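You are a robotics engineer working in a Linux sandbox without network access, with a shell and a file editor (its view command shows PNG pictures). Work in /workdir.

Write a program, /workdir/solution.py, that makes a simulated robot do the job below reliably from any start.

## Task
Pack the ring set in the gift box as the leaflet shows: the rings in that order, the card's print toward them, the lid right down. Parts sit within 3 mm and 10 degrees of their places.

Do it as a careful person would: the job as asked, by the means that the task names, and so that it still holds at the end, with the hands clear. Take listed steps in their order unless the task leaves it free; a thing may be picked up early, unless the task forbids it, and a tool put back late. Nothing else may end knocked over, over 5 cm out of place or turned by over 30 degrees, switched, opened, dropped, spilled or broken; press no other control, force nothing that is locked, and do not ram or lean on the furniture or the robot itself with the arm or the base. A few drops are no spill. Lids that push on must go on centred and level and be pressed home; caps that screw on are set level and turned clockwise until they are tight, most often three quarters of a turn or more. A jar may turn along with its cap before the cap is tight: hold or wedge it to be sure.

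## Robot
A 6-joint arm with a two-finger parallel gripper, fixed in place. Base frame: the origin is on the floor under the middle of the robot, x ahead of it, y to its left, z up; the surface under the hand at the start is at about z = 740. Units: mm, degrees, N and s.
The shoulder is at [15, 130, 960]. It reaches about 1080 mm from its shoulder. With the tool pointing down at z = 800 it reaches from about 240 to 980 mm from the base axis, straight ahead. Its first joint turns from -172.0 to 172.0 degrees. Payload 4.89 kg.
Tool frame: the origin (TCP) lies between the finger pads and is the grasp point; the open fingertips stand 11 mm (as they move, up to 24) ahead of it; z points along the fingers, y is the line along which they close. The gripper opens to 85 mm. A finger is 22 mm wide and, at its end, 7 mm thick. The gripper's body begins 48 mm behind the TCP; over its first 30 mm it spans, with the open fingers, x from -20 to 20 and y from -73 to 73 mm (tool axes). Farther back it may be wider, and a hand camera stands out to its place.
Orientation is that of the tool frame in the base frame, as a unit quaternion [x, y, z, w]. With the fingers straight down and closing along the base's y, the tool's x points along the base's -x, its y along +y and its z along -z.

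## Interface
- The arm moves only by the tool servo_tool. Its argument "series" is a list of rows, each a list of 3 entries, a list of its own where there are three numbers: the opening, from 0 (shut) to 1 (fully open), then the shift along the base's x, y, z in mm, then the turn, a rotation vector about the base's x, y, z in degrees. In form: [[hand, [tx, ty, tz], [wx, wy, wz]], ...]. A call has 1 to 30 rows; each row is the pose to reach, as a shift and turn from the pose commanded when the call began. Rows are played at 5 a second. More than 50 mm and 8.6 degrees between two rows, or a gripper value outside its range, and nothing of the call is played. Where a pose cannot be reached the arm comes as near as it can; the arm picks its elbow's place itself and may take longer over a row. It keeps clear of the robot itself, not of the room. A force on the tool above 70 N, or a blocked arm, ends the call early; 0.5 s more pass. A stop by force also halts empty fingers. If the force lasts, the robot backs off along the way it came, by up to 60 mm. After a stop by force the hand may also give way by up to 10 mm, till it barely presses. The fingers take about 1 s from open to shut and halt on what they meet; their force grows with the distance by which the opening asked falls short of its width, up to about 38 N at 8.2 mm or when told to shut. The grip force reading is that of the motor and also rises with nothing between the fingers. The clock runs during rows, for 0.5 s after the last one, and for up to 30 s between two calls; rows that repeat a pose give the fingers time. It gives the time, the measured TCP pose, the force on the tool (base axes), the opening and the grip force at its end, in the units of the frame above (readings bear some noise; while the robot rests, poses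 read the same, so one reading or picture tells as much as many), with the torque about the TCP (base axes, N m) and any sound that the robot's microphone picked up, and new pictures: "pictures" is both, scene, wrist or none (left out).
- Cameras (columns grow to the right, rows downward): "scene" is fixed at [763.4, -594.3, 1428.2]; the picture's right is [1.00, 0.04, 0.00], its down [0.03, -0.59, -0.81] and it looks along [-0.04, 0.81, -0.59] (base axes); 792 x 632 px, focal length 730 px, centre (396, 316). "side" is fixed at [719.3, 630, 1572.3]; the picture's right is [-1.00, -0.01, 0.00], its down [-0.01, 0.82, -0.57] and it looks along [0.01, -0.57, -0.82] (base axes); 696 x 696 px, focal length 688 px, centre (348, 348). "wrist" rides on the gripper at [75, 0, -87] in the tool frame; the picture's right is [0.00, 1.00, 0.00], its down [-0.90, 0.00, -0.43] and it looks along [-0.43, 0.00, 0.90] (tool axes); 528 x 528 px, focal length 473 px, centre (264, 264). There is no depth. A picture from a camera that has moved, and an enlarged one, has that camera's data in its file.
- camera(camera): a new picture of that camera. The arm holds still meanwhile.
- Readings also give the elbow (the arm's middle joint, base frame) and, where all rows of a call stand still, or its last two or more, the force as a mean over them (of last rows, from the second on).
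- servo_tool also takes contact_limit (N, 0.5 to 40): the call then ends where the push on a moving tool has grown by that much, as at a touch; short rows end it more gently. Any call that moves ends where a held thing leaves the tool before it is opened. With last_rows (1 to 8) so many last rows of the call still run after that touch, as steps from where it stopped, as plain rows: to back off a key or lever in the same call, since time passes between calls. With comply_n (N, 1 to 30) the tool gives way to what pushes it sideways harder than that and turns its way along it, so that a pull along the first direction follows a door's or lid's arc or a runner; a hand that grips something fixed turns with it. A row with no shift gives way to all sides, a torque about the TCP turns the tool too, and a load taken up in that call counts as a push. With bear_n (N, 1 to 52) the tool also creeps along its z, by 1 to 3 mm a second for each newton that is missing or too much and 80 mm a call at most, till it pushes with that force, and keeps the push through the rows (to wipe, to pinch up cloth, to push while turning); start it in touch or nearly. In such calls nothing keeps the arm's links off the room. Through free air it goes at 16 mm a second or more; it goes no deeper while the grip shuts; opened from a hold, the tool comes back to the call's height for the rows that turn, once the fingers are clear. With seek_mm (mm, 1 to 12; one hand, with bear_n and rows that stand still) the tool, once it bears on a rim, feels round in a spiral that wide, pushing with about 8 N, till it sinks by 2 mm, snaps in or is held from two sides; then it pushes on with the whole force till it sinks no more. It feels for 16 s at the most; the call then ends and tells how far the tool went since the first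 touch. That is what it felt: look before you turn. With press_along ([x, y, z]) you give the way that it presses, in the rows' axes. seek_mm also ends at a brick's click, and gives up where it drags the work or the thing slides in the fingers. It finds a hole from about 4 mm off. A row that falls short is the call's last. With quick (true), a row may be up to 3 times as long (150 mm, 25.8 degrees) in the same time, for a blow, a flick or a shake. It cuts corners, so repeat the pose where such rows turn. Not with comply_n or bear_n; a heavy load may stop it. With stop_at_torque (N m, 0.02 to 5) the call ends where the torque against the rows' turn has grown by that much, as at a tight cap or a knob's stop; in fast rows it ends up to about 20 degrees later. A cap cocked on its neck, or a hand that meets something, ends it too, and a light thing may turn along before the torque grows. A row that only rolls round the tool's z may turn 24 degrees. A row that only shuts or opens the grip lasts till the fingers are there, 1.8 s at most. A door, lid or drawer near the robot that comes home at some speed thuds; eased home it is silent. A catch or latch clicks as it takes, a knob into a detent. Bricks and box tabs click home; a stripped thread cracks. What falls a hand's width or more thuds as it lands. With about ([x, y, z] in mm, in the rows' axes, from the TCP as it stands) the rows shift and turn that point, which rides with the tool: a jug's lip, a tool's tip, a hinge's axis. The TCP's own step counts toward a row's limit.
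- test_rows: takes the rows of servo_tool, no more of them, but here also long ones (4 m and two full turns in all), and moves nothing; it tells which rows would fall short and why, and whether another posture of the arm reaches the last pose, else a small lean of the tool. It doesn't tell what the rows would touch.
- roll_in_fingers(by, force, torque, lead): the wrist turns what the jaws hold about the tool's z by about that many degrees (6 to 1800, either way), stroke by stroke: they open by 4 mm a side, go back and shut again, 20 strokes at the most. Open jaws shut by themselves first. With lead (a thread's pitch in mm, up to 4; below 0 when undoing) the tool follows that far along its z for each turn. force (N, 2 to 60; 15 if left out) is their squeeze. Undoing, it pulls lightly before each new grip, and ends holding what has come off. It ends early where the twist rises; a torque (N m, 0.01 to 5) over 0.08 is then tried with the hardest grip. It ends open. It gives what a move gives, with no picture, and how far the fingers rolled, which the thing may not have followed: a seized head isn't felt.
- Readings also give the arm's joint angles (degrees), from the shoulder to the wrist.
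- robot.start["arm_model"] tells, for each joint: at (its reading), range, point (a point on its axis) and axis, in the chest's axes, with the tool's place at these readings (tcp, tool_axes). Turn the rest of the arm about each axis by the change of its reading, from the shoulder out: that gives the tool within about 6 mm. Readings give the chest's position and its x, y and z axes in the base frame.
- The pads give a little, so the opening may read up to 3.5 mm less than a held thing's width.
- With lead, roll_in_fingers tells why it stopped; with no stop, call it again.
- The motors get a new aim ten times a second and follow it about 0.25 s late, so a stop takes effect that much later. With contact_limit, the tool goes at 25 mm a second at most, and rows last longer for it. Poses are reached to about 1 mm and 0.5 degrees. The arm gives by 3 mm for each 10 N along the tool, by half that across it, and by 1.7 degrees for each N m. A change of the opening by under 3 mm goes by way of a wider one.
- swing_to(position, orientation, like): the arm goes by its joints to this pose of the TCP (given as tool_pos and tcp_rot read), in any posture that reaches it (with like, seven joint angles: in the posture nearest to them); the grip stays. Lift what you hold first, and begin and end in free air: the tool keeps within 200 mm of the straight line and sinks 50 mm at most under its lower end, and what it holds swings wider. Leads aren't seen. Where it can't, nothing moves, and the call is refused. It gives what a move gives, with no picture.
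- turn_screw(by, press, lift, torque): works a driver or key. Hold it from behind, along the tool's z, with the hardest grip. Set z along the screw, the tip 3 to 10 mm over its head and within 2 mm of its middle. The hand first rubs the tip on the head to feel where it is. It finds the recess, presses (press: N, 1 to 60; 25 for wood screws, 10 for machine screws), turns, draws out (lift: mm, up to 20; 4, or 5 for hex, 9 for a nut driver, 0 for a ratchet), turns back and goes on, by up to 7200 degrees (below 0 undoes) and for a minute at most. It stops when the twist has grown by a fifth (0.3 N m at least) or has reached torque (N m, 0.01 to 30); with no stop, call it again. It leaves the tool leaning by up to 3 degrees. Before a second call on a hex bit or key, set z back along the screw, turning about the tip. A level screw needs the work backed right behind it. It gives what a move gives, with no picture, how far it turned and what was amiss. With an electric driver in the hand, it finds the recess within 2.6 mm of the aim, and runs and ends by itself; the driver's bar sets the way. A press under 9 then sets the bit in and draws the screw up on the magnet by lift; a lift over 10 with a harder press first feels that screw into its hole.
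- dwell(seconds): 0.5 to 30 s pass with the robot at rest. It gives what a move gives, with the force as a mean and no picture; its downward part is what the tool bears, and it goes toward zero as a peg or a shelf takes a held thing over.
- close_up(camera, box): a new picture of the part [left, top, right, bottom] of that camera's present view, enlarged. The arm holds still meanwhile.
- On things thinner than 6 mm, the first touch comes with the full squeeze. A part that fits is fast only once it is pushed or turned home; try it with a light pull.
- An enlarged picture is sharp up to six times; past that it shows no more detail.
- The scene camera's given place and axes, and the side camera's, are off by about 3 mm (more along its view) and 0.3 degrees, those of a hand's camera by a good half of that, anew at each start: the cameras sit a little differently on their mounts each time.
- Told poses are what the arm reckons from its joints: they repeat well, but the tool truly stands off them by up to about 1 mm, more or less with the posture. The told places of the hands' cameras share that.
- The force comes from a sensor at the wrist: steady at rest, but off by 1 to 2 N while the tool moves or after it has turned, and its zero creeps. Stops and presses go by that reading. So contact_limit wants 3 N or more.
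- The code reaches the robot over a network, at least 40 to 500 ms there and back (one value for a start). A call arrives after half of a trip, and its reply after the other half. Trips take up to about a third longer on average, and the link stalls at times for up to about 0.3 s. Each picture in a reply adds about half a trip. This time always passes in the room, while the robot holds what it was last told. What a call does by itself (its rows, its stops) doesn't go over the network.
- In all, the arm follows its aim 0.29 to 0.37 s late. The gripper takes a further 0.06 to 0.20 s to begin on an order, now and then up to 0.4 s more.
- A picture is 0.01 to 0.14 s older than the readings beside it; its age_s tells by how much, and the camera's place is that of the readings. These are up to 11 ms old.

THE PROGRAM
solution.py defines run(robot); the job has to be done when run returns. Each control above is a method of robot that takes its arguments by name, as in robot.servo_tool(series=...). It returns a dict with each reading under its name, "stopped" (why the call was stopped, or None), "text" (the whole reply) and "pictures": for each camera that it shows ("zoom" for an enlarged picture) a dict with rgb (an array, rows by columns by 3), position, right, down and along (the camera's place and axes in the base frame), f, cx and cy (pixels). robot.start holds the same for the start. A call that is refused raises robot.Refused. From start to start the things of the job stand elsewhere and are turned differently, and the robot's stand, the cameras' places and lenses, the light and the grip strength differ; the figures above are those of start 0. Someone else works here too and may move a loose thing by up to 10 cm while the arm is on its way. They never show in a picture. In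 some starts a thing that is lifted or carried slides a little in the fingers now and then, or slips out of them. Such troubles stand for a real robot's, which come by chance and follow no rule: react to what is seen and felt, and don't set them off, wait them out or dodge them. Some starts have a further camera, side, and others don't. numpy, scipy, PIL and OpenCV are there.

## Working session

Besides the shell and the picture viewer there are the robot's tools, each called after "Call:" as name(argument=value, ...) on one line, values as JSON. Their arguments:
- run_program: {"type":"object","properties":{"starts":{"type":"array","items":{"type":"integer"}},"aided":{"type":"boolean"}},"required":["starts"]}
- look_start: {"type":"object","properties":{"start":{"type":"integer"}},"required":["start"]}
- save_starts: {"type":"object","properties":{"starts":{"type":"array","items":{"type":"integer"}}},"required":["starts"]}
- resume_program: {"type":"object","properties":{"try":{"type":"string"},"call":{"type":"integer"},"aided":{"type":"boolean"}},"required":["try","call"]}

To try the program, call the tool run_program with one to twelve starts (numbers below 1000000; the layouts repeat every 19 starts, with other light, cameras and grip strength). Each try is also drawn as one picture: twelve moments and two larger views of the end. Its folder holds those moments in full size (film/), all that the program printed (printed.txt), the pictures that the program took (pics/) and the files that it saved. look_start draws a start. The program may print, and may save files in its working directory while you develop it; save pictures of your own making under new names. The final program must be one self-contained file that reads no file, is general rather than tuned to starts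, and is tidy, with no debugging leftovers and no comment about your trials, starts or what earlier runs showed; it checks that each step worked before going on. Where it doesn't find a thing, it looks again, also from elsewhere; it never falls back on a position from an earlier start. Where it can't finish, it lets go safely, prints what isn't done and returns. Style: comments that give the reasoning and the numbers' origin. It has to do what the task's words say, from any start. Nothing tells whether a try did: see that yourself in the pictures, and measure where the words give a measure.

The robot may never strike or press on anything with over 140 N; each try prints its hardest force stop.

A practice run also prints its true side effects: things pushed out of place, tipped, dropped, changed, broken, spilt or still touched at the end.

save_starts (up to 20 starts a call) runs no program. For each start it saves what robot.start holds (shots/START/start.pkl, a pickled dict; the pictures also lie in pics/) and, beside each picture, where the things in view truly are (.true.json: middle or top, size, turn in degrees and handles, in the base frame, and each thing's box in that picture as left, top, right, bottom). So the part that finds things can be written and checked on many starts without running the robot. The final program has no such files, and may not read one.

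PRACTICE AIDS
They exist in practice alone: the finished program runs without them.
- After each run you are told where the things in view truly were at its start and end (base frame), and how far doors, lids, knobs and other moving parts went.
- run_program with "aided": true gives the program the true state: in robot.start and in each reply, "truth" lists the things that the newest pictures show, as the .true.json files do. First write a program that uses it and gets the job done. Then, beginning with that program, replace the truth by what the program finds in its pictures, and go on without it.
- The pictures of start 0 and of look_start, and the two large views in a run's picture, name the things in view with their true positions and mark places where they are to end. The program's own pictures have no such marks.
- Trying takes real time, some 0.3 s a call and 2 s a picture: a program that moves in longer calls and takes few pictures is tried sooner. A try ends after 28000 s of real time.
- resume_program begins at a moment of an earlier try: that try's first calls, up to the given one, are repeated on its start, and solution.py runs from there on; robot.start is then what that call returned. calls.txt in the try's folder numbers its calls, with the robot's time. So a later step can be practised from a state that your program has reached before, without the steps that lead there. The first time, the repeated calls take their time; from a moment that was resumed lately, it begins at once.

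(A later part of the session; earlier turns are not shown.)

View /tmp/m0.png

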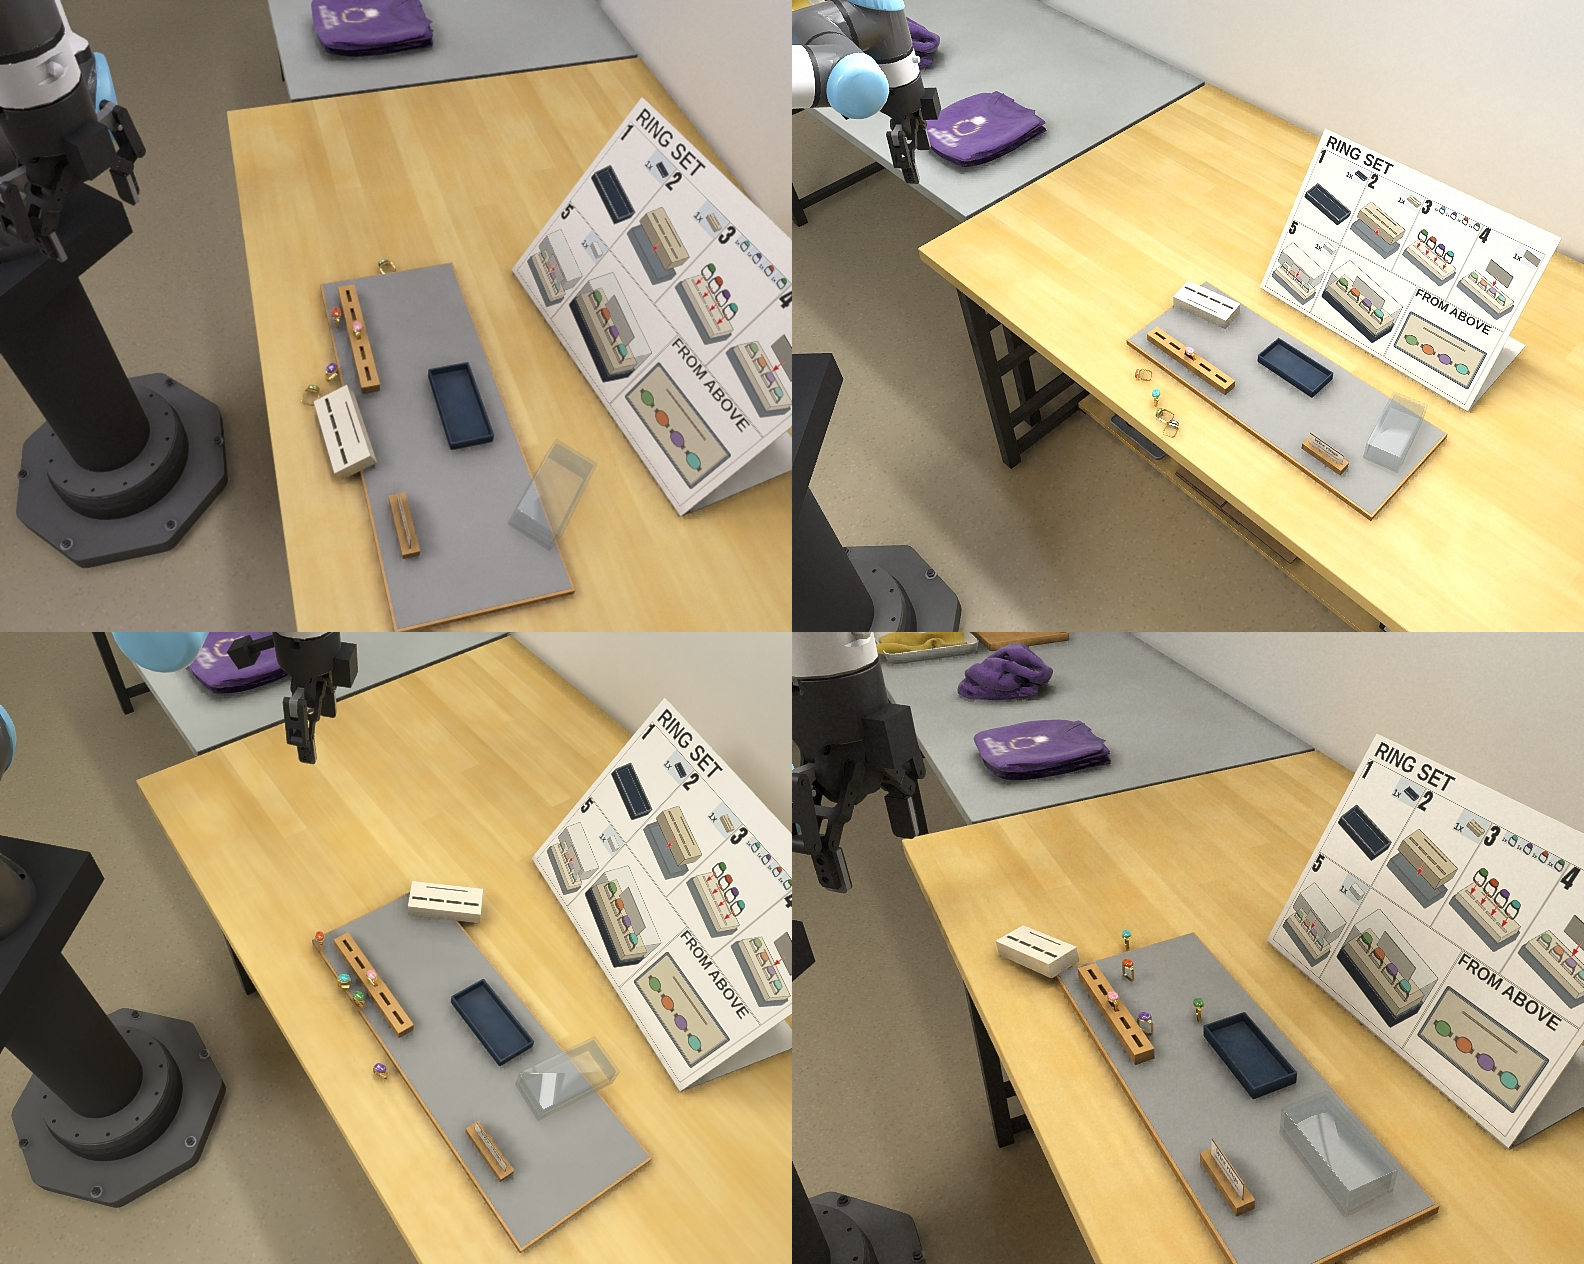

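View /tmp/m1.png

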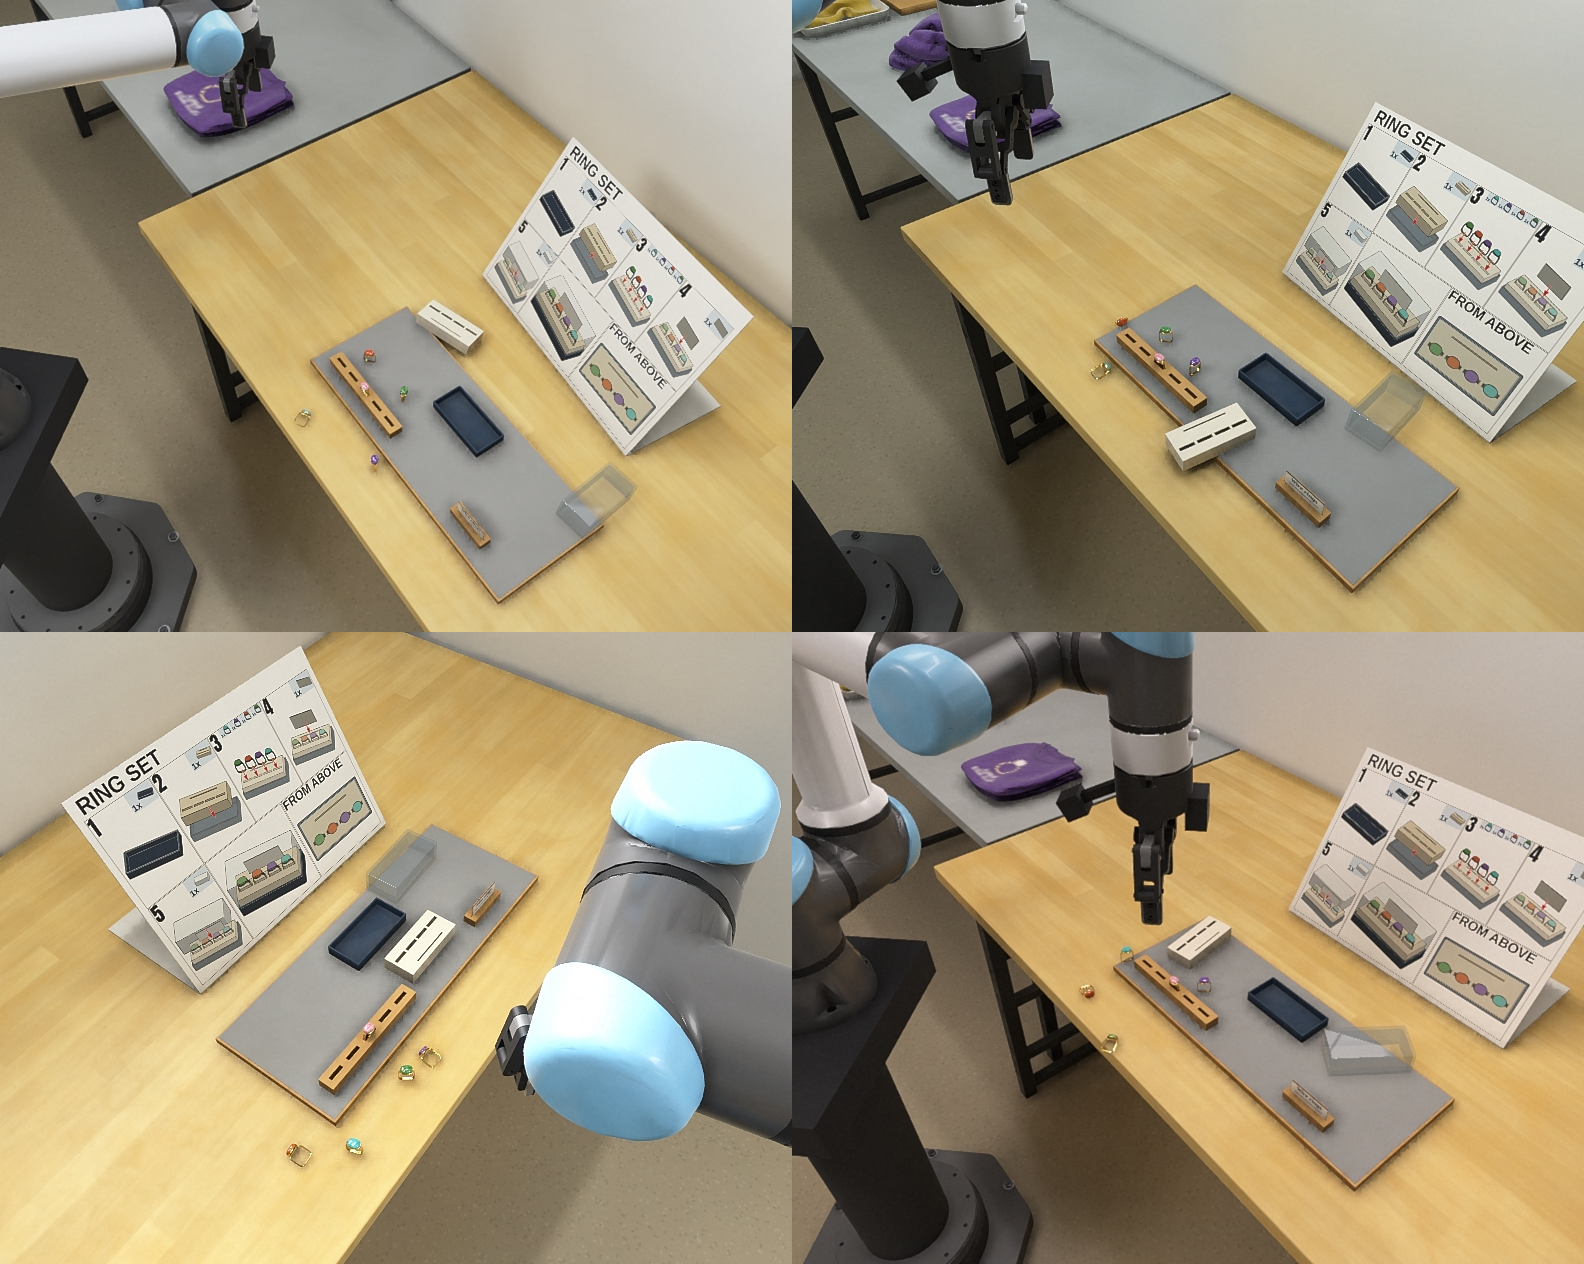

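View /tmp/m2.png

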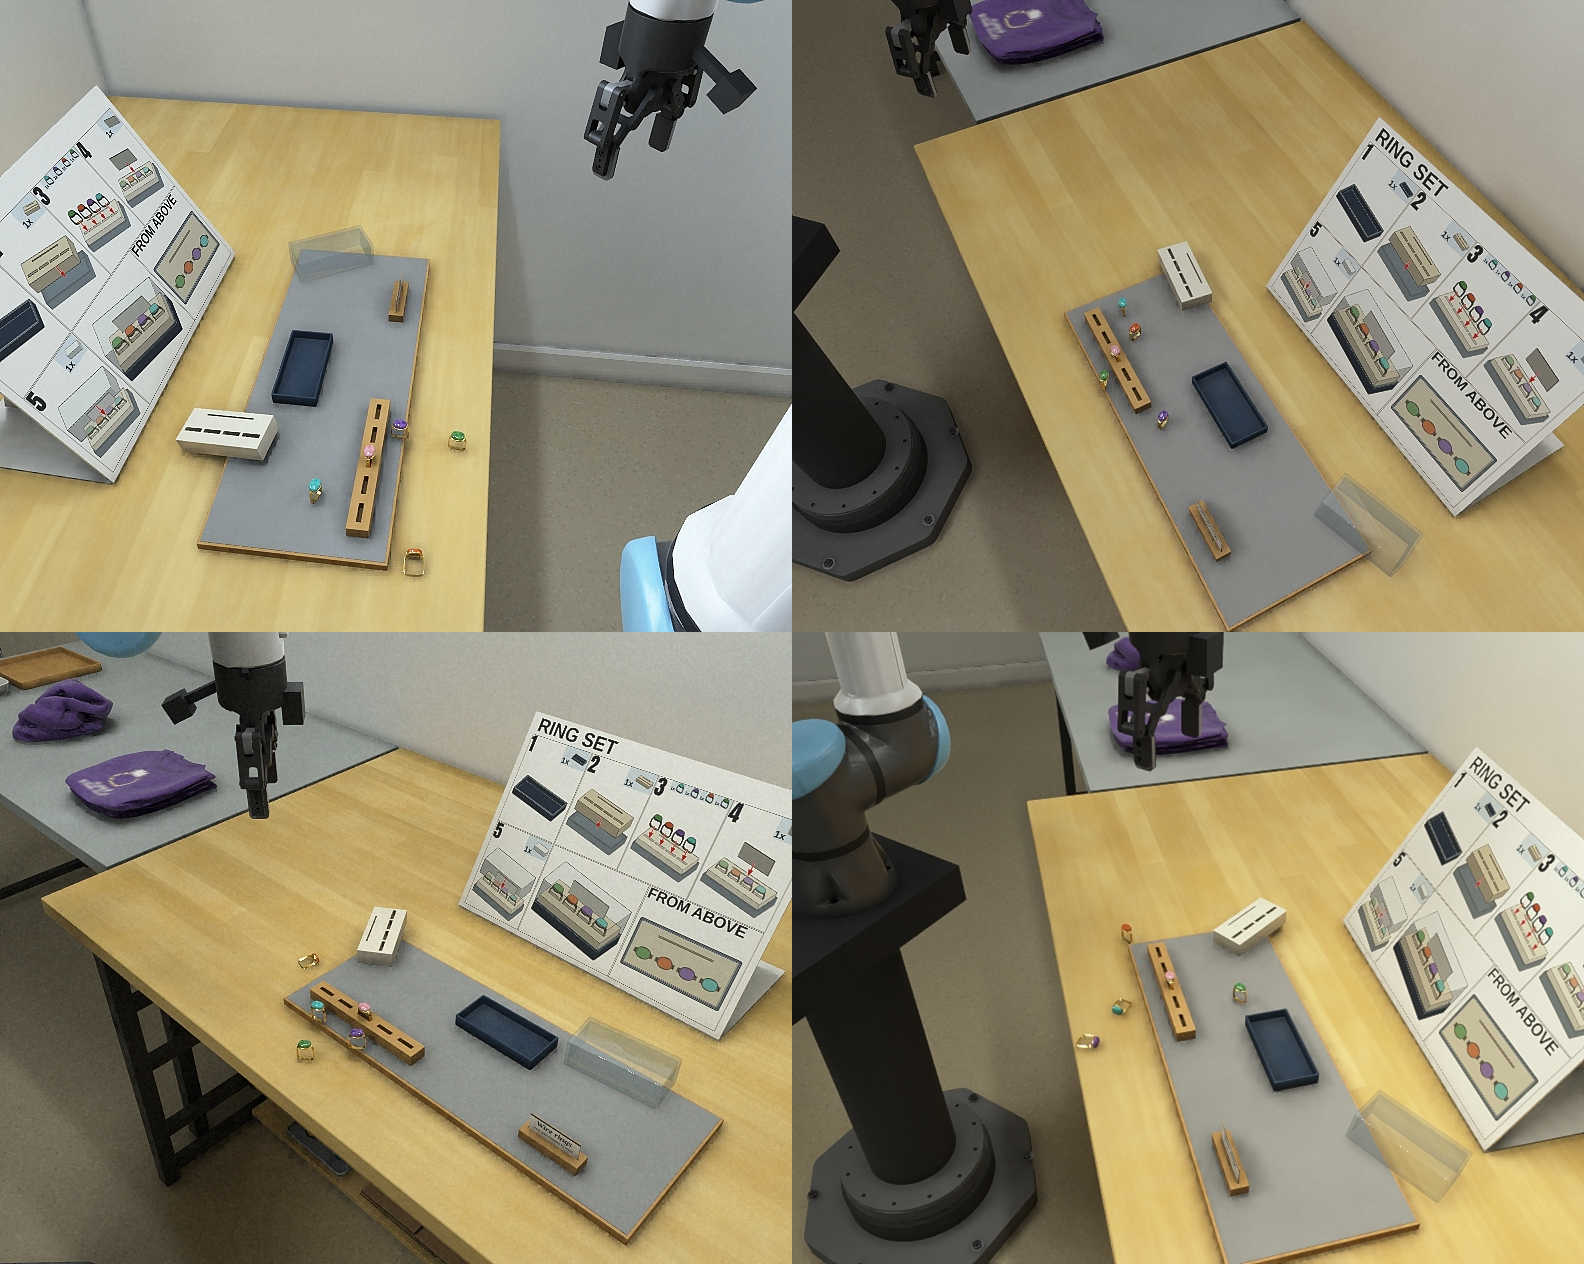

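View /tmp/m3.png

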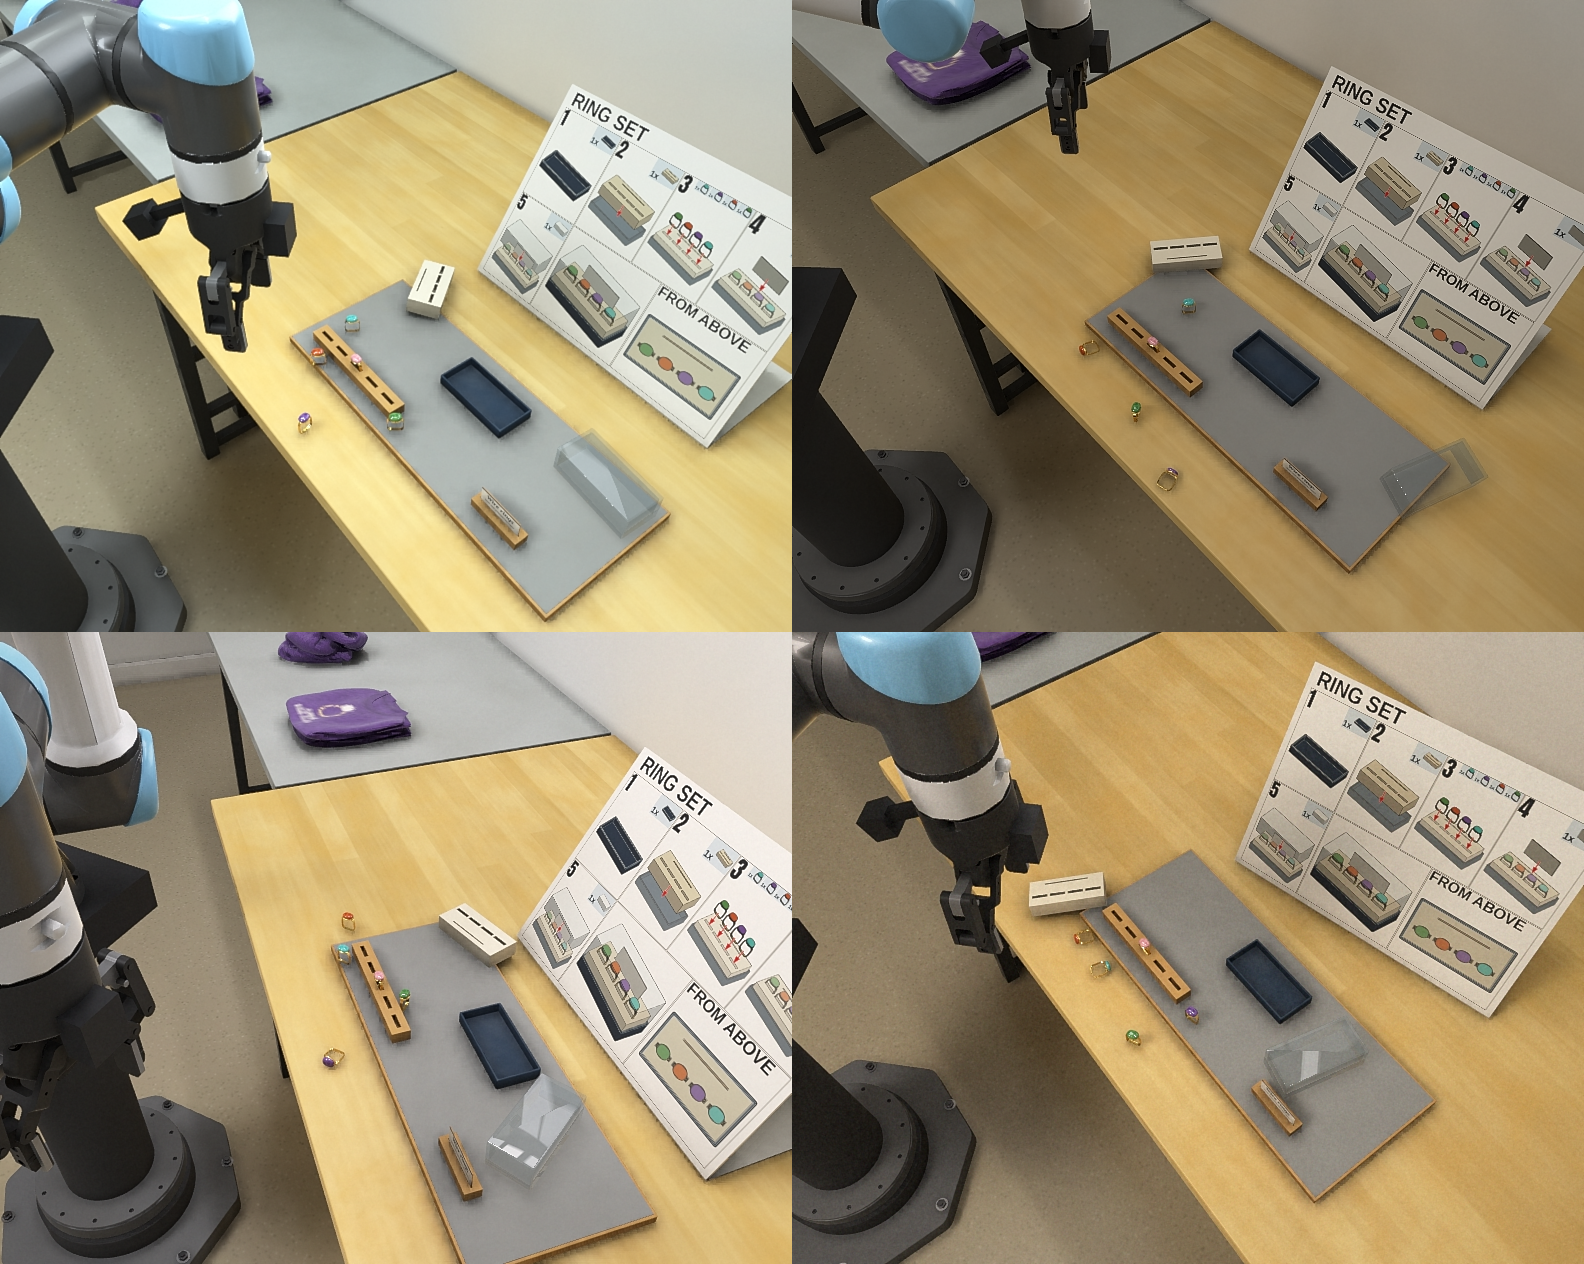

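```bash
mkdir -p /workdir/dev; cd /workdir; cat > dev/base0.py <<'E'
import numpy as np, cv2, pickle, time, os
from scipy.spatial.transform import Rotation as Rot
def unit(v): v=np.asarray(v,float); return v/np.linalg.norm(v)
def down(yaw):
    """tool pointing down; tool x (camera side) points along yaw+180"""
    return Rot.from_euler('z',yaw,degrees=True).as_matrix()@np.diag([-1.,1,-1])
def rv(axis,deg): return Rot.from_rotvec(unit(axis)*np.radians(deg)).as_matrix()
class Arm:
    def __init__(s,robot):
        s.r=robot; s.last=robot.start; s.hand=min(1,robot.start['gripper_width']/85); s.n=0; s.log=[]
    @property
    def p(s): return np.array(s.last['tool_pos'],float)
    @property
    def R(s): return Rot.from_quat(s.last['tcp_rot']).as_matrix()
    def go(s,p=None,R=None,hand=None,step=40,ang=8,hold=0,**kw):
        p=s.p if p is None else np.array(p,float); R=s.R if R is None else R
        if hand is not None: s.hand=hand/85
        d=p-s.p; w=Rot.from_matrix(R@s.R.T).as_rotvec(degrees=True)
        n=int(max(1,np.ceil(np.linalg.norm(d)/step),np.ceil(np.linalg.norm(w)/ang)))
        done=0
        while done<n:
            k=min(30-hold,n-done)
            rows=[[s.hand,(d*i/n).tolist(),(w*i/n).tolist()] for i in range(1,k+1)]
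            rows+=[rows[-1]]*hold
            s.last=s.r.servo_tool(series=rows,**kw); done+=k
            if s.last['stopped']: print('STOP',s.last['stopped']); break
        return s.last
    def show(s,tag=''):
        l=s.last; print(tag,'t',l['time'],l['tool_pos'],l['tcp_rot'],'F',l['force'],'T',l['wrist_torque'],'w',l['gripper_width'],l['finger_force'],l['stopped'])
    def snap(s,tag,cam='wrist',box=None):
        r=s.r.camera(camera=cam) if box is None else s.r.close_up(camera=cam,box=[int(b) for b in box])
        pic=list(r['pictures'].values())[0]; pic=dict(pic); pic['truth']=r.get('truth'); pic['p']=s.p; pic['R']=s.R; pic['w']=s.last['gripper_width']
        pickle.dump(pic,open(f'{s.n:03d}_{tag}.pkl','wb')); s.n+=1
        s.reply=r
        return pic
def proj(c,P):
    d=np.asarray(P,float)-c['position']; z=d@c['along']
    return np.stack([c['cx']+c['f']*(d@c['right'])/z,c['cy']+c['f']*(d@c['down'])/z],-1)
CAMP=np.array([75,0,-87.]); CAMA=unit([-.431,0,.902])
E
cat dev/base0.py > solution.py; cat >> solution.py <<'E'
def run(robot):
    print(os.getcwd(), os.listdir('.'))
    a=Arm(robot); T={t['name']:t for t in robot.start['truth']}
    print(robot.start['truth'])
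    def view(tag,P,R,dist,size):
        P=np.array(P,float)
        p=P-R@(CAMP+CAMA*dist)
        a.go(p,R); a.show(tag); print('  err',np.round(a.p-p,2),np.round(Rot.from_matrix(a.R@R.T).as_rotvec(degrees=True),2))
        pic=a.snap(tag); c=proj(pic,P); h=size/2*pic['f']/dist
        z=a.snap(tag+'z',box=np.clip([c[0]-h,c[1]-h,c[0]+h,c[1]+h],0,528))
        return z
    z=view('purple',T['purple stone ring']['centre'],down(4),190,50); print(a.reply['text'],a.last['text'],{k:v for k,v in z.items() if k not in('rgb','truth')},z['rgb'].shape)
    view('purple2',T['purple stone ring']['centre'],down(-86),190,50)
    view('teal',T['teal stone ring']['centre'],rv([0,1,0],25)@down(0),190,50)
    view('orange',T['orange stone ring']['centre'],down(-45),190,50)
    view('green',T['green stone ring']['centre'],down(-45),190,50)
    view('green2',T['green stone ring']['centre'],down(45)@rv([0,1,0],-40),200,50)
    view('card',T['care card']['centre'],down(45)@rv([0,1,0],-20),200,100)
    view('box',[831,181,760],down(45),200,140)
    view('box2',[831,181,760],down(-45),200,140)
    view('pad',T['ring pad']['centre'],down(9),200,140)
    view('leaf',[900,300,800],down(45),350,300)
    view('lid',T['clear lid']['centre'],down(11),220,160)
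    view('lid2',T['clear lid']['centre'],down(-50),220,160)
E
```

```text
(no output)
```

Call:
run_program(starts=[0], aided=true)

```text
start 0: the program ran to its end; ended at 51 s after 39 calls; force stops 0; side effects: none; picture: runs/002_start0/film.png
truly, at the start (base frame, mm): ring pad middle [663.0, 325.0, 763.0], turned -81.0 degrees; green stone ring middle [673.0, 59.0, 753.0], turned -134.0 degrees; orange stone ring middle [587.0, 220.0, 750.0], turned -40.0 degrees; purple stone ring middle [720.0, 178.0, 766.0], turned -86.0 degrees; teal stone ring middle [610.0, 149.0, 744.0], turned -40.0 degrees; care card middle [856.0, 8.0, 771.0], turned -45.0 degrees; clear lid middle [1015.0, -16.0, 768.0], turned 11.0 degrees; pink stone ring middle [662.0, 202.0, 772.0], turned -45.0 degrees
truly, at the end (base frame, mm): ring pad middle [663.0, 325.0, 763.0], turned -81.0 degrees; green stone ring middle [673.0, 59.0, 753.0], turned -134.0 degrees; orange stone ring middle [587.0, 220.0, 750.0], turned -40.0 degrees; purple stone ring middle [720.0, 178.0, 766.0], turned -86.0 degrees; teal stone ring middle [610.0, 149.0, 744.0], turned -40.0 degrees; care card middle [856.0, 8.0, 771.0], turned -45.0 degrees; clear lid middle [1015.0, -16.0, 768.0], turned 11.0 degrees; blue gift box middle [832.0, 181.0, 760.0], turned -45.0 degrees; ring packing board middle [803.0, 153.0, 754.0], turned -45.0 degrees; pink stone ring middle [662.0, 202.0, 772.0], turned -45.0 degrees; ring set leaflet middle [988.0, 403.0, 873.0], turned -45.0 degrees
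es: [[1.0, -0.0001, 0.0001], [0.0001, 1.0, 0.0], [-0.0001, 0.0, 1.0]] {'position': array([639.5, 173.6, 937.2]), 'right': array([-0.0698,  0.9975, -0.0039]), 'down': array([0.9019, 0.0647, 0.4272]), 'along': array([ 0.4263,  0.0264, -0.9042]), 'f': 1996.6, 'cx': 270.3, 'cy': 268.2, 'age_s': 0.1, 'p': array([713.4, 177.3, 850.4]), 'R': array([[-0.99753012, -0.06999527, -0.00585846],
       [-0.06997125,  0.99754013, -0.0042092 ],
       [ 0.00613867, -0.00378888, -0.99997398]]), 'w': 85.2} (528, 528, 3)
purple2 t 7.2 [719.7, 185.7, 850.6] [0.684, 0.73, -0.002, 0.003] F [-4.0, 0.9, -2.9] T [-0.12, -0.66, -0.01] w 85.2 0.0 None
  err [0.18 0.8  0.17] [-0.4  -0.1  -0.27]
teal t 11.9 [639.1, 148.8, 823.5] [-0.003, 0.976, 0.003, -0.217] F [1.3, 1.9, -1.0] T [-0.15, 0.18, 0.11] w 85.2 0.2 None
  err [-0.32 -0.2   0.05] [0.41 0.07 0.26]
orange t 15.5 [582.5, 224.8, 833.8] [0.385, 0.923, -0.001, 0.0] F [-2.0, 0.4, -1.7] T [-0.02, -0.32, 0.0] w 85.2 0.2 None
  err [ 0.39 -0.09 -0.63] [-0.11  0.04 -0.28]
green t 18.8 [667.6, 63.4, 837.8] [0.384, 0.923, 0.001, -0.001] F [-2.3, 0.7, -1.5] T [-0.11, -0.35, 0.0] w 85.2 0.2 None
  err [-0.51 -0.49  0.37] [ 0.15  0.06 -0.18]
green2 t 23.9 [625.0, 10.9, 817.7] [-0.36, 0.867, 0.128, 0.319] F [0.9, -3.8, 1.6] T [0.25, 0.31, 0.34] w 85.2 0.0 None
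  err [0.56 0.46 0.32] [-0.16 -0.47 -0.06]
card t 27.4 [825.6, -22.1, 854.8] [-0.376, 0.91, 0.07, 0.157] F [1.1, -2.2, 1.3] T [0.25, 0.24, 0.15] w 85.2 0.0 None
  err [-0.34 -0.04 -0.18] [ 0.24  0.52 -0.01]
box t 30.8 [822.7, 173.1, 853.0] [-0.384, 0.923, -0.001, 0.0] F [2.3, -0.3, 1.6] T [0.06, 0.37, 0.02] w 85.2 0.0 None
  err [-0.36  0.04 -0.46] [-0.11 -0.04  0.18]
box2 t 35.5 [823.2, 189.2, 853.9] [0.383, 0.924, -0.001, 0.0] F [-2.0, 0.2, -1.8] T [0.0, -0.31, -0.02] w 85.2 0.1 None
  err [0.14 0.26 0.44] [-0.11  0.04 -0.03]
pad t 39.1 [652.1, 322.8, 856.0] [-0.079, 0.997, -0.002, 0.003] F [0.8, -0.1, 0.2] T [0.06, 0.14, -0.02] w 85.2 0.0 None
  err [ 0.19 -0.44 -0.46] [-0.2  -0.36  0.06]
leaf t 42.8 [846.0, 246.1, 1029.8] [-0.382, 0.924, 0.003, -0.005] F [2.2, -0.4, 1.1] T [0.08, 0.36, 0.01] w 85.2 0.0 None
  err [-0.33 -0.23  1.  ] [ 0.1   0.66 -0.08]
lid t 46.7 [965.3, 31.9, 907.9] [-0.155, 0.988, 0.0, 0.003] F [0.7, 0.2, 0.4] T [-0.03, 0.14, -0.01] w 85.2 0.1 None
  err [-30.21  51.69  28.4 ] [ 0.03 -0.34  6.83]
lid2 t 49.3 [967.7, 27.8, 903.7] [-0.088, 0.996, -0.001, 0.005] F [0.4, 0.1, 0.6] T [-0.01, 0.09, 0.0] w 85.2 0.1 None
  err [-34.54  28.59  24.2 ] [-0.36 -0.49 60.1 ]
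```

```bash
cd /workdir; ls runs/002_start0 runs/002_start0/pics | head -70|tr '\n' ' '; head -c 300 runs/002_start0/printed.txt; echo; head -5 runs/002_start0/calls.txt; cat > dev/mont.py <<'E'
import sys,pickle,cv2,numpy as np
def montage(ims,out,cols=3,sz=None):
    if sz: ims=[cv2.resize(i,(sz,sz),interpolation=cv2.INTER_AREA) for i in ims]
    h=max(i.shape[0] for i in ims); w=max(i.shape[1] for i in ims)
    rows=(len(ims)+cols-1)//cols; M=np.zeros((rows*h,cols*w,3),np.uint8)
    for k,i in enumerate(ims): M[k//cols*h:k//cols*h+i.shape[0],k%cols*w:k%cols*w+i.shape[1]]=i
    cv2.imwrite(out,M[...,::-1])
if __name__=='__main__':
    cols=int(sys.argv[1]); sz=int(sys.argv[2])
    ims=[pickle.load(open(f,'rb'))['rgb'] if f.endswith('pkl') else cv2.imread(f)[...,::-1] for f in sys.argv[3:]]
    montage(ims,'/tmp/m.png',cols,sz or None)
E
python3 dev/mont.py 3 0 $(ls runs/002_start0/*z.pkl | head -6); cp /tmp/m.png /tmp/m1.png;  python3 dev/mont.py 3 0 $(ls runs/002_start0/*z.pkl | tail -7 | head -4) runs/002_start0/*leaf.pkl runs/002_start0/*lid.pkl; python3 -c "
import pickle,glob
print([t for t in pickle.load(open(glob.glob('runs/002_start0/*leaf.pkl')[0],'rb'))['truth']])"
```

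```text
runs/002_start0: 000_purple.pkl 001_purplez.pkl 002_purple2.pkl 003_purple2z.pkl 004_teal.pkl 005_tealz.pkl 006_orange.pkl 007_orangez.pkl 008_green.pkl 009_greenz.pkl 010_green2.pkl 011_green2z.pkl 012_card.pkl 013_cardz.pkl 014_box.pkl 015_boxz.pkl 016_box2.pkl 017_box2z.pkl 018_pad.pkl 019_padz.pkl 020_leaf.pkl 021_leafz.pkl 022_lid.pkl 023_lidz.pkl 024_lid2.pkl 025_lid2z.pkl calls.txt film film.png pics printed.txt solution.py  runs/002_start0/pics: 000_scene.json 000_scene.png 000_side.json 000_side.png 000_wrist.json 000_wrist.png 002_wrist.json 002_wrist.png 003_zoom.json 003_zoom.png 006_wrist.json 006_wrist.png 007_zoom.json 007_zoom.png 009_wrist.json 009_wrist.png 011_zoom.json 011_zoom.png 013_wrist.json 013_wrist.png 014_zoom.json 014_zoom.png 017_wrist.json 017_wrist.png 018_zoom.json 018_zoom.png 021_wrist.json 021_wrist.png 022_zoom.json 022_zoom.png 024_wrist.json 024_wrist.png 025_zoom.json 025_zoom.png 028_wrist.json /workdir/runs/002_start0 ['.link', 'solution.py', 'printed.txt', 'pics']
[{'name': 'ring pad', 'centre': [663.0, 325.0, 763.0], 'size': [107.0, 48.0, 22.0], 'yaw': -81.0, 'tilt': 0, 'foot_top_z': [752.0, 774.0]}, {'name': 'green stone ring', 'centre': [673.0, 59.0, 753.0], 'size': [21.0, 11.0, 27.0]
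1 2.6 s servo_tool
2 3.0 s camera
3 3.6 s close_up
4 7.2 s servo_tool
5 7.6 s camera
[{'name': 'ring pad', 'centre': [663.0, 325.0, 763.0], 'size': [107.0, 48.0, 22.0], 'yaw': -81.0, 'tilt': 0, 'foot_top_z': [752.0, 774.0]}, {'name': 'green stone ring', 'centre': [673.0, 59.0, 753.0], 'size': [21.0, 11.0, 27.0], 'yaw': -134.0, 'tilt': 173, 'foot_top_z': [738.0, 768.0]}, {'name': 'orange stone ring', 'centre': [587.0, 220.0, 750.0], 'size': [21.0, 11.0, 27.0], 'yaw': -40.0, 'tilt': 49, 'foot_top_z': [737.0, 764.0]}, {'name': 'purple stone ring', 'centre': [720.0, 178.0, 766.0], 'size': [21.0, 11.0, 27.0], 'yaw': -86.0, 'tilt': 0, 'foot_top_z': [752.0, 779.0]}, {'name': 'teal stone ring', 'centre': [610.0, 149.0, 744.0], 'size': [21.0, 11.0, 27.0], 'yaw': -40.0, 'tilt': 81, 'foot_top_z': [736.0, 752.0]}, {'name': 'care card', 'centre': [856.0, 8.0, 771.0], 'size': [60.0, 1.0, 32.0], 'yaw': -45.0, 'tilt': 0, 'foot_top_z': [755.0, 787.0]}, {'name': 'clear lid', 'centre': [1015.0, -16.0, 768.0], 'size': [114.0, 55.0, 37.0], 'yaw': 11.0, 'tilt': 10, 'foot_top_z': [740.0, 795.0]}, {'name': 'blue gift box', 'centre': [832.0, 181.0, 760.0], 'size': [114.0, 55.0, 16.0], 'yaw': -45.0, 'tilt': 0, 'foot_top_z': [752.0, 768.0]}, {'name': 'ring set leaflet', 'centre': [988.0, 403.0, 873.0], 'size': [420.0, 193.0, 265.0], 'yaw': -45.0, 'tilt': 0, 'foot_top_z': [740.0, 1005.0]}, {'name': 'ring packing board', 'centre': [803.0, 153.0, 754.0], 'size': [500.0, 200.0, 28.0], 'yaw': -45.0, 'tilt': 0, 'foot_top_z': [740.0, 768.0]}, {'name': 'pink stone ring', 'centre': [662.0, 202.0, 772.0], 'size': [21.0, 11.0, 27.0], 'yaw': -45.0, 'tilt': 0, 'foot_top_z': [758.0, 785.0]}]
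```

View /tmp/m1.png

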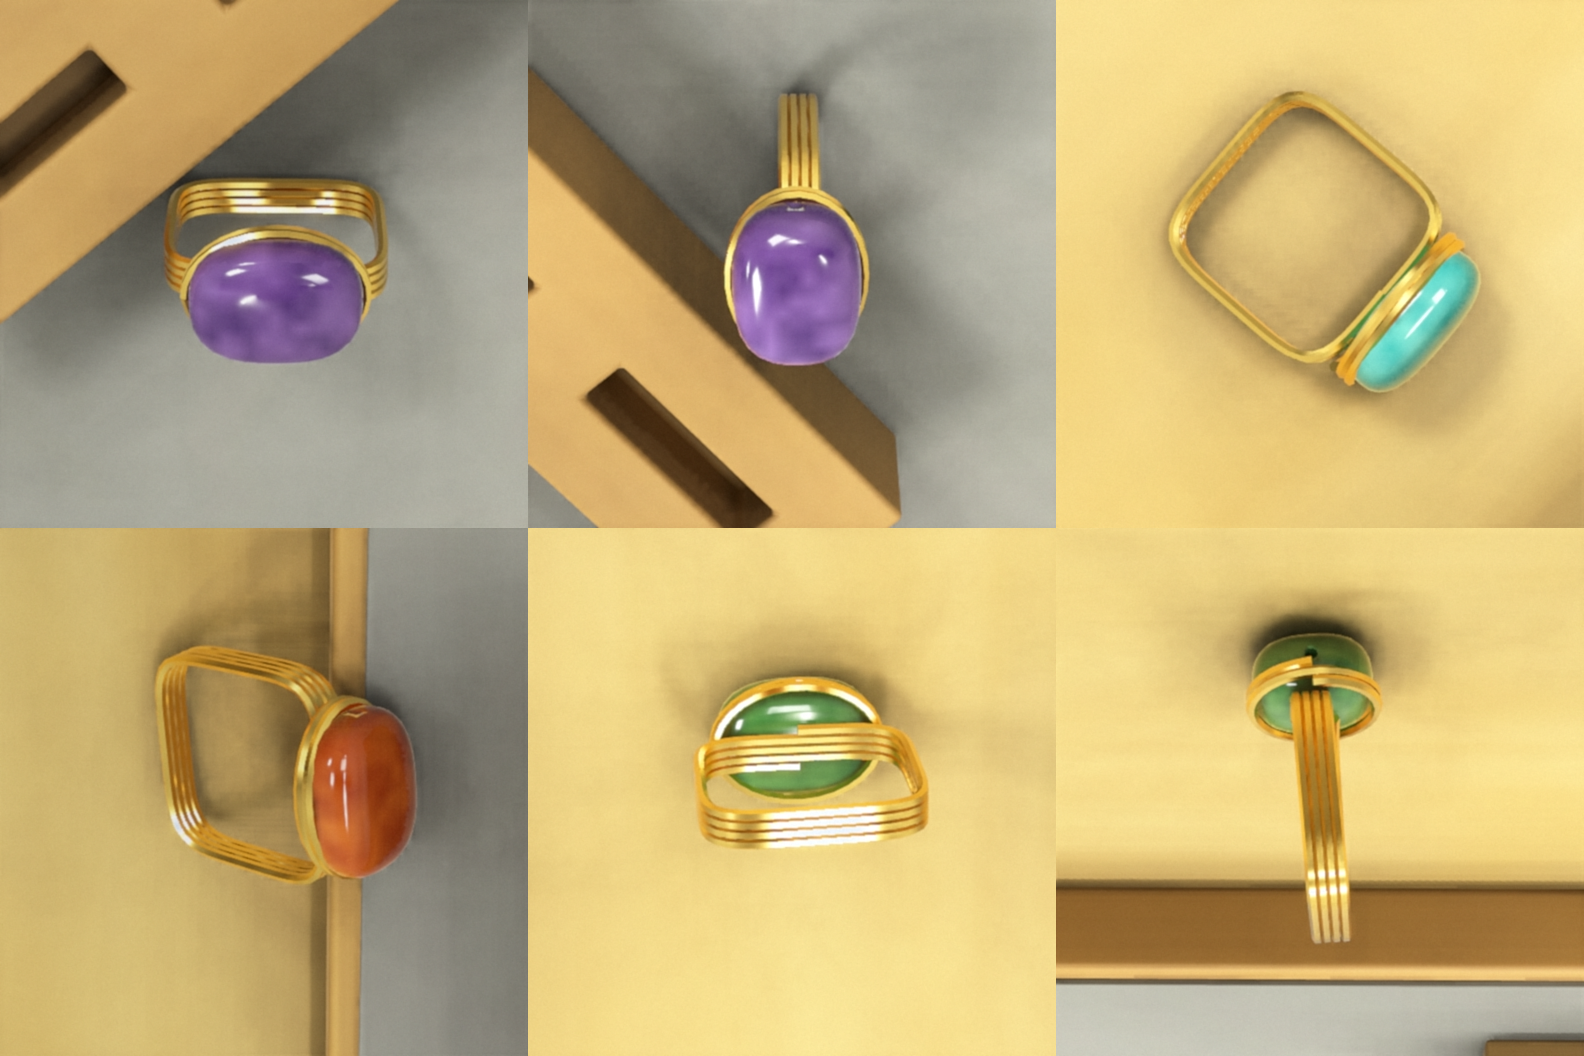

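View /tmp/m.png

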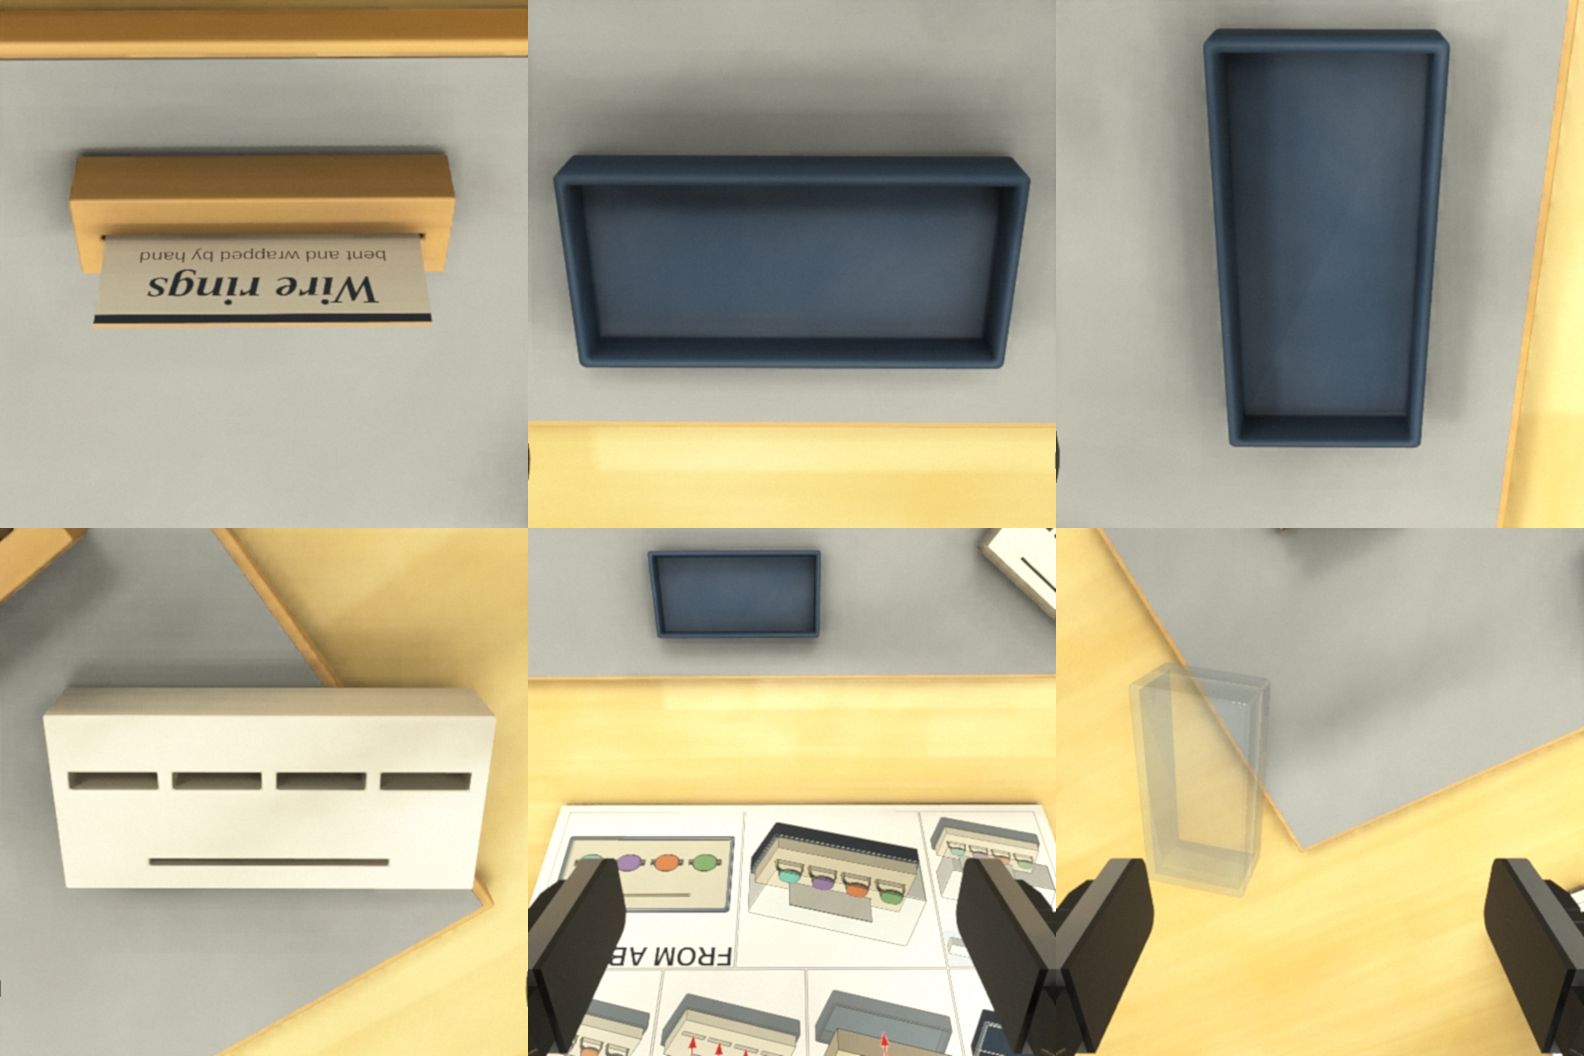

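```bash
cd /workdir; cat dev/base0.py > solution.py; cat >> solution.py <<'E'
def run(robot):
    a=Arm(robot)
    a.go([780,60,850],down(0))
    cmd=np.zeros(3); cw=np.zeros(3); p0=a.p; R0=a.R
    def st(d,w=(0,0,0),n=1,**kw):
        nonlocal cmd,cw
        a.last=robot.servo_tool(series=[[a.hand,list(d),list(w)]]*n,**kw); cmd=cmd+d; cw=cw+w
        print(d,w,n,'err',np.round(a.p-p0-cmd,2),np.round(Rot.from_matrix(a.R@R0.T).as_rotvec(degrees=True)-cw,2),a.last['force'],a.last['time'])
    for d in [(0,0,0),(0,0,0),(.3,0,0),(.3,0,0),(.3,0,0),(-.3,0,0),(-.3,0,0),(-.3,0,0),(0,.3,0),(0,.3,0),(0,-.3,0),(0,-.3,0),(0,0,-1),(0,0,-1),(0,0,-5),(0,0,-10),(0,0,0),(0,0,17),(0,0,0),(30,0,0),(0,0,0),(-30,0,0),(0,30,0),(0,-30,0)]: st(d)
    st((0,0,0),(0,0,.5));st((0,0,0),(0,0,.5));st((0,0,0),(0,0,-1)); st((0,0,0),(0,.5,0));st((0,0,0),(0,-.5,0))
    print(a.last['text']); print(a.last.keys())
    print(robot.test_rows(series=[[1,[250,0,-50],[0,0,0]],[1,[300,0,-50],[0,0,0]]]))
    sc=robot.start['pictures']['scene']
    # hand seen side on and face on from the scene camera
    P=np.array([700,0,1000.]); v=unit(P-sc['position'])
    x=unit(np.cross([0,0,1],v)); z=np.cross(x,v); R=np.stack([x,v,z],1)
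    a.go(P+z*100,R); c=proj(sc,P); a.snap('hand','scene',[c[0]-160,c[1]-160,c[0]+160,c[1]+160])
    a.go(P+z*100,R@rv([0,0,1],90)); a.snap('hand2','scene',[c[0]-160,c[1]-160,c[0]+160,c[1]+160])
    a.go(P+z*20,R@rv([0,0,1],90))
    for w in (85,60,30,12):
        a.go(hand=w,hold=5); a.show(w); a.snap(f'w{w}','scene',[c[0]-80,c[1]-80,c[0]+80,c[1]+80]); a.snap(f'ww{w}')
E
```

```text
(no output)
```

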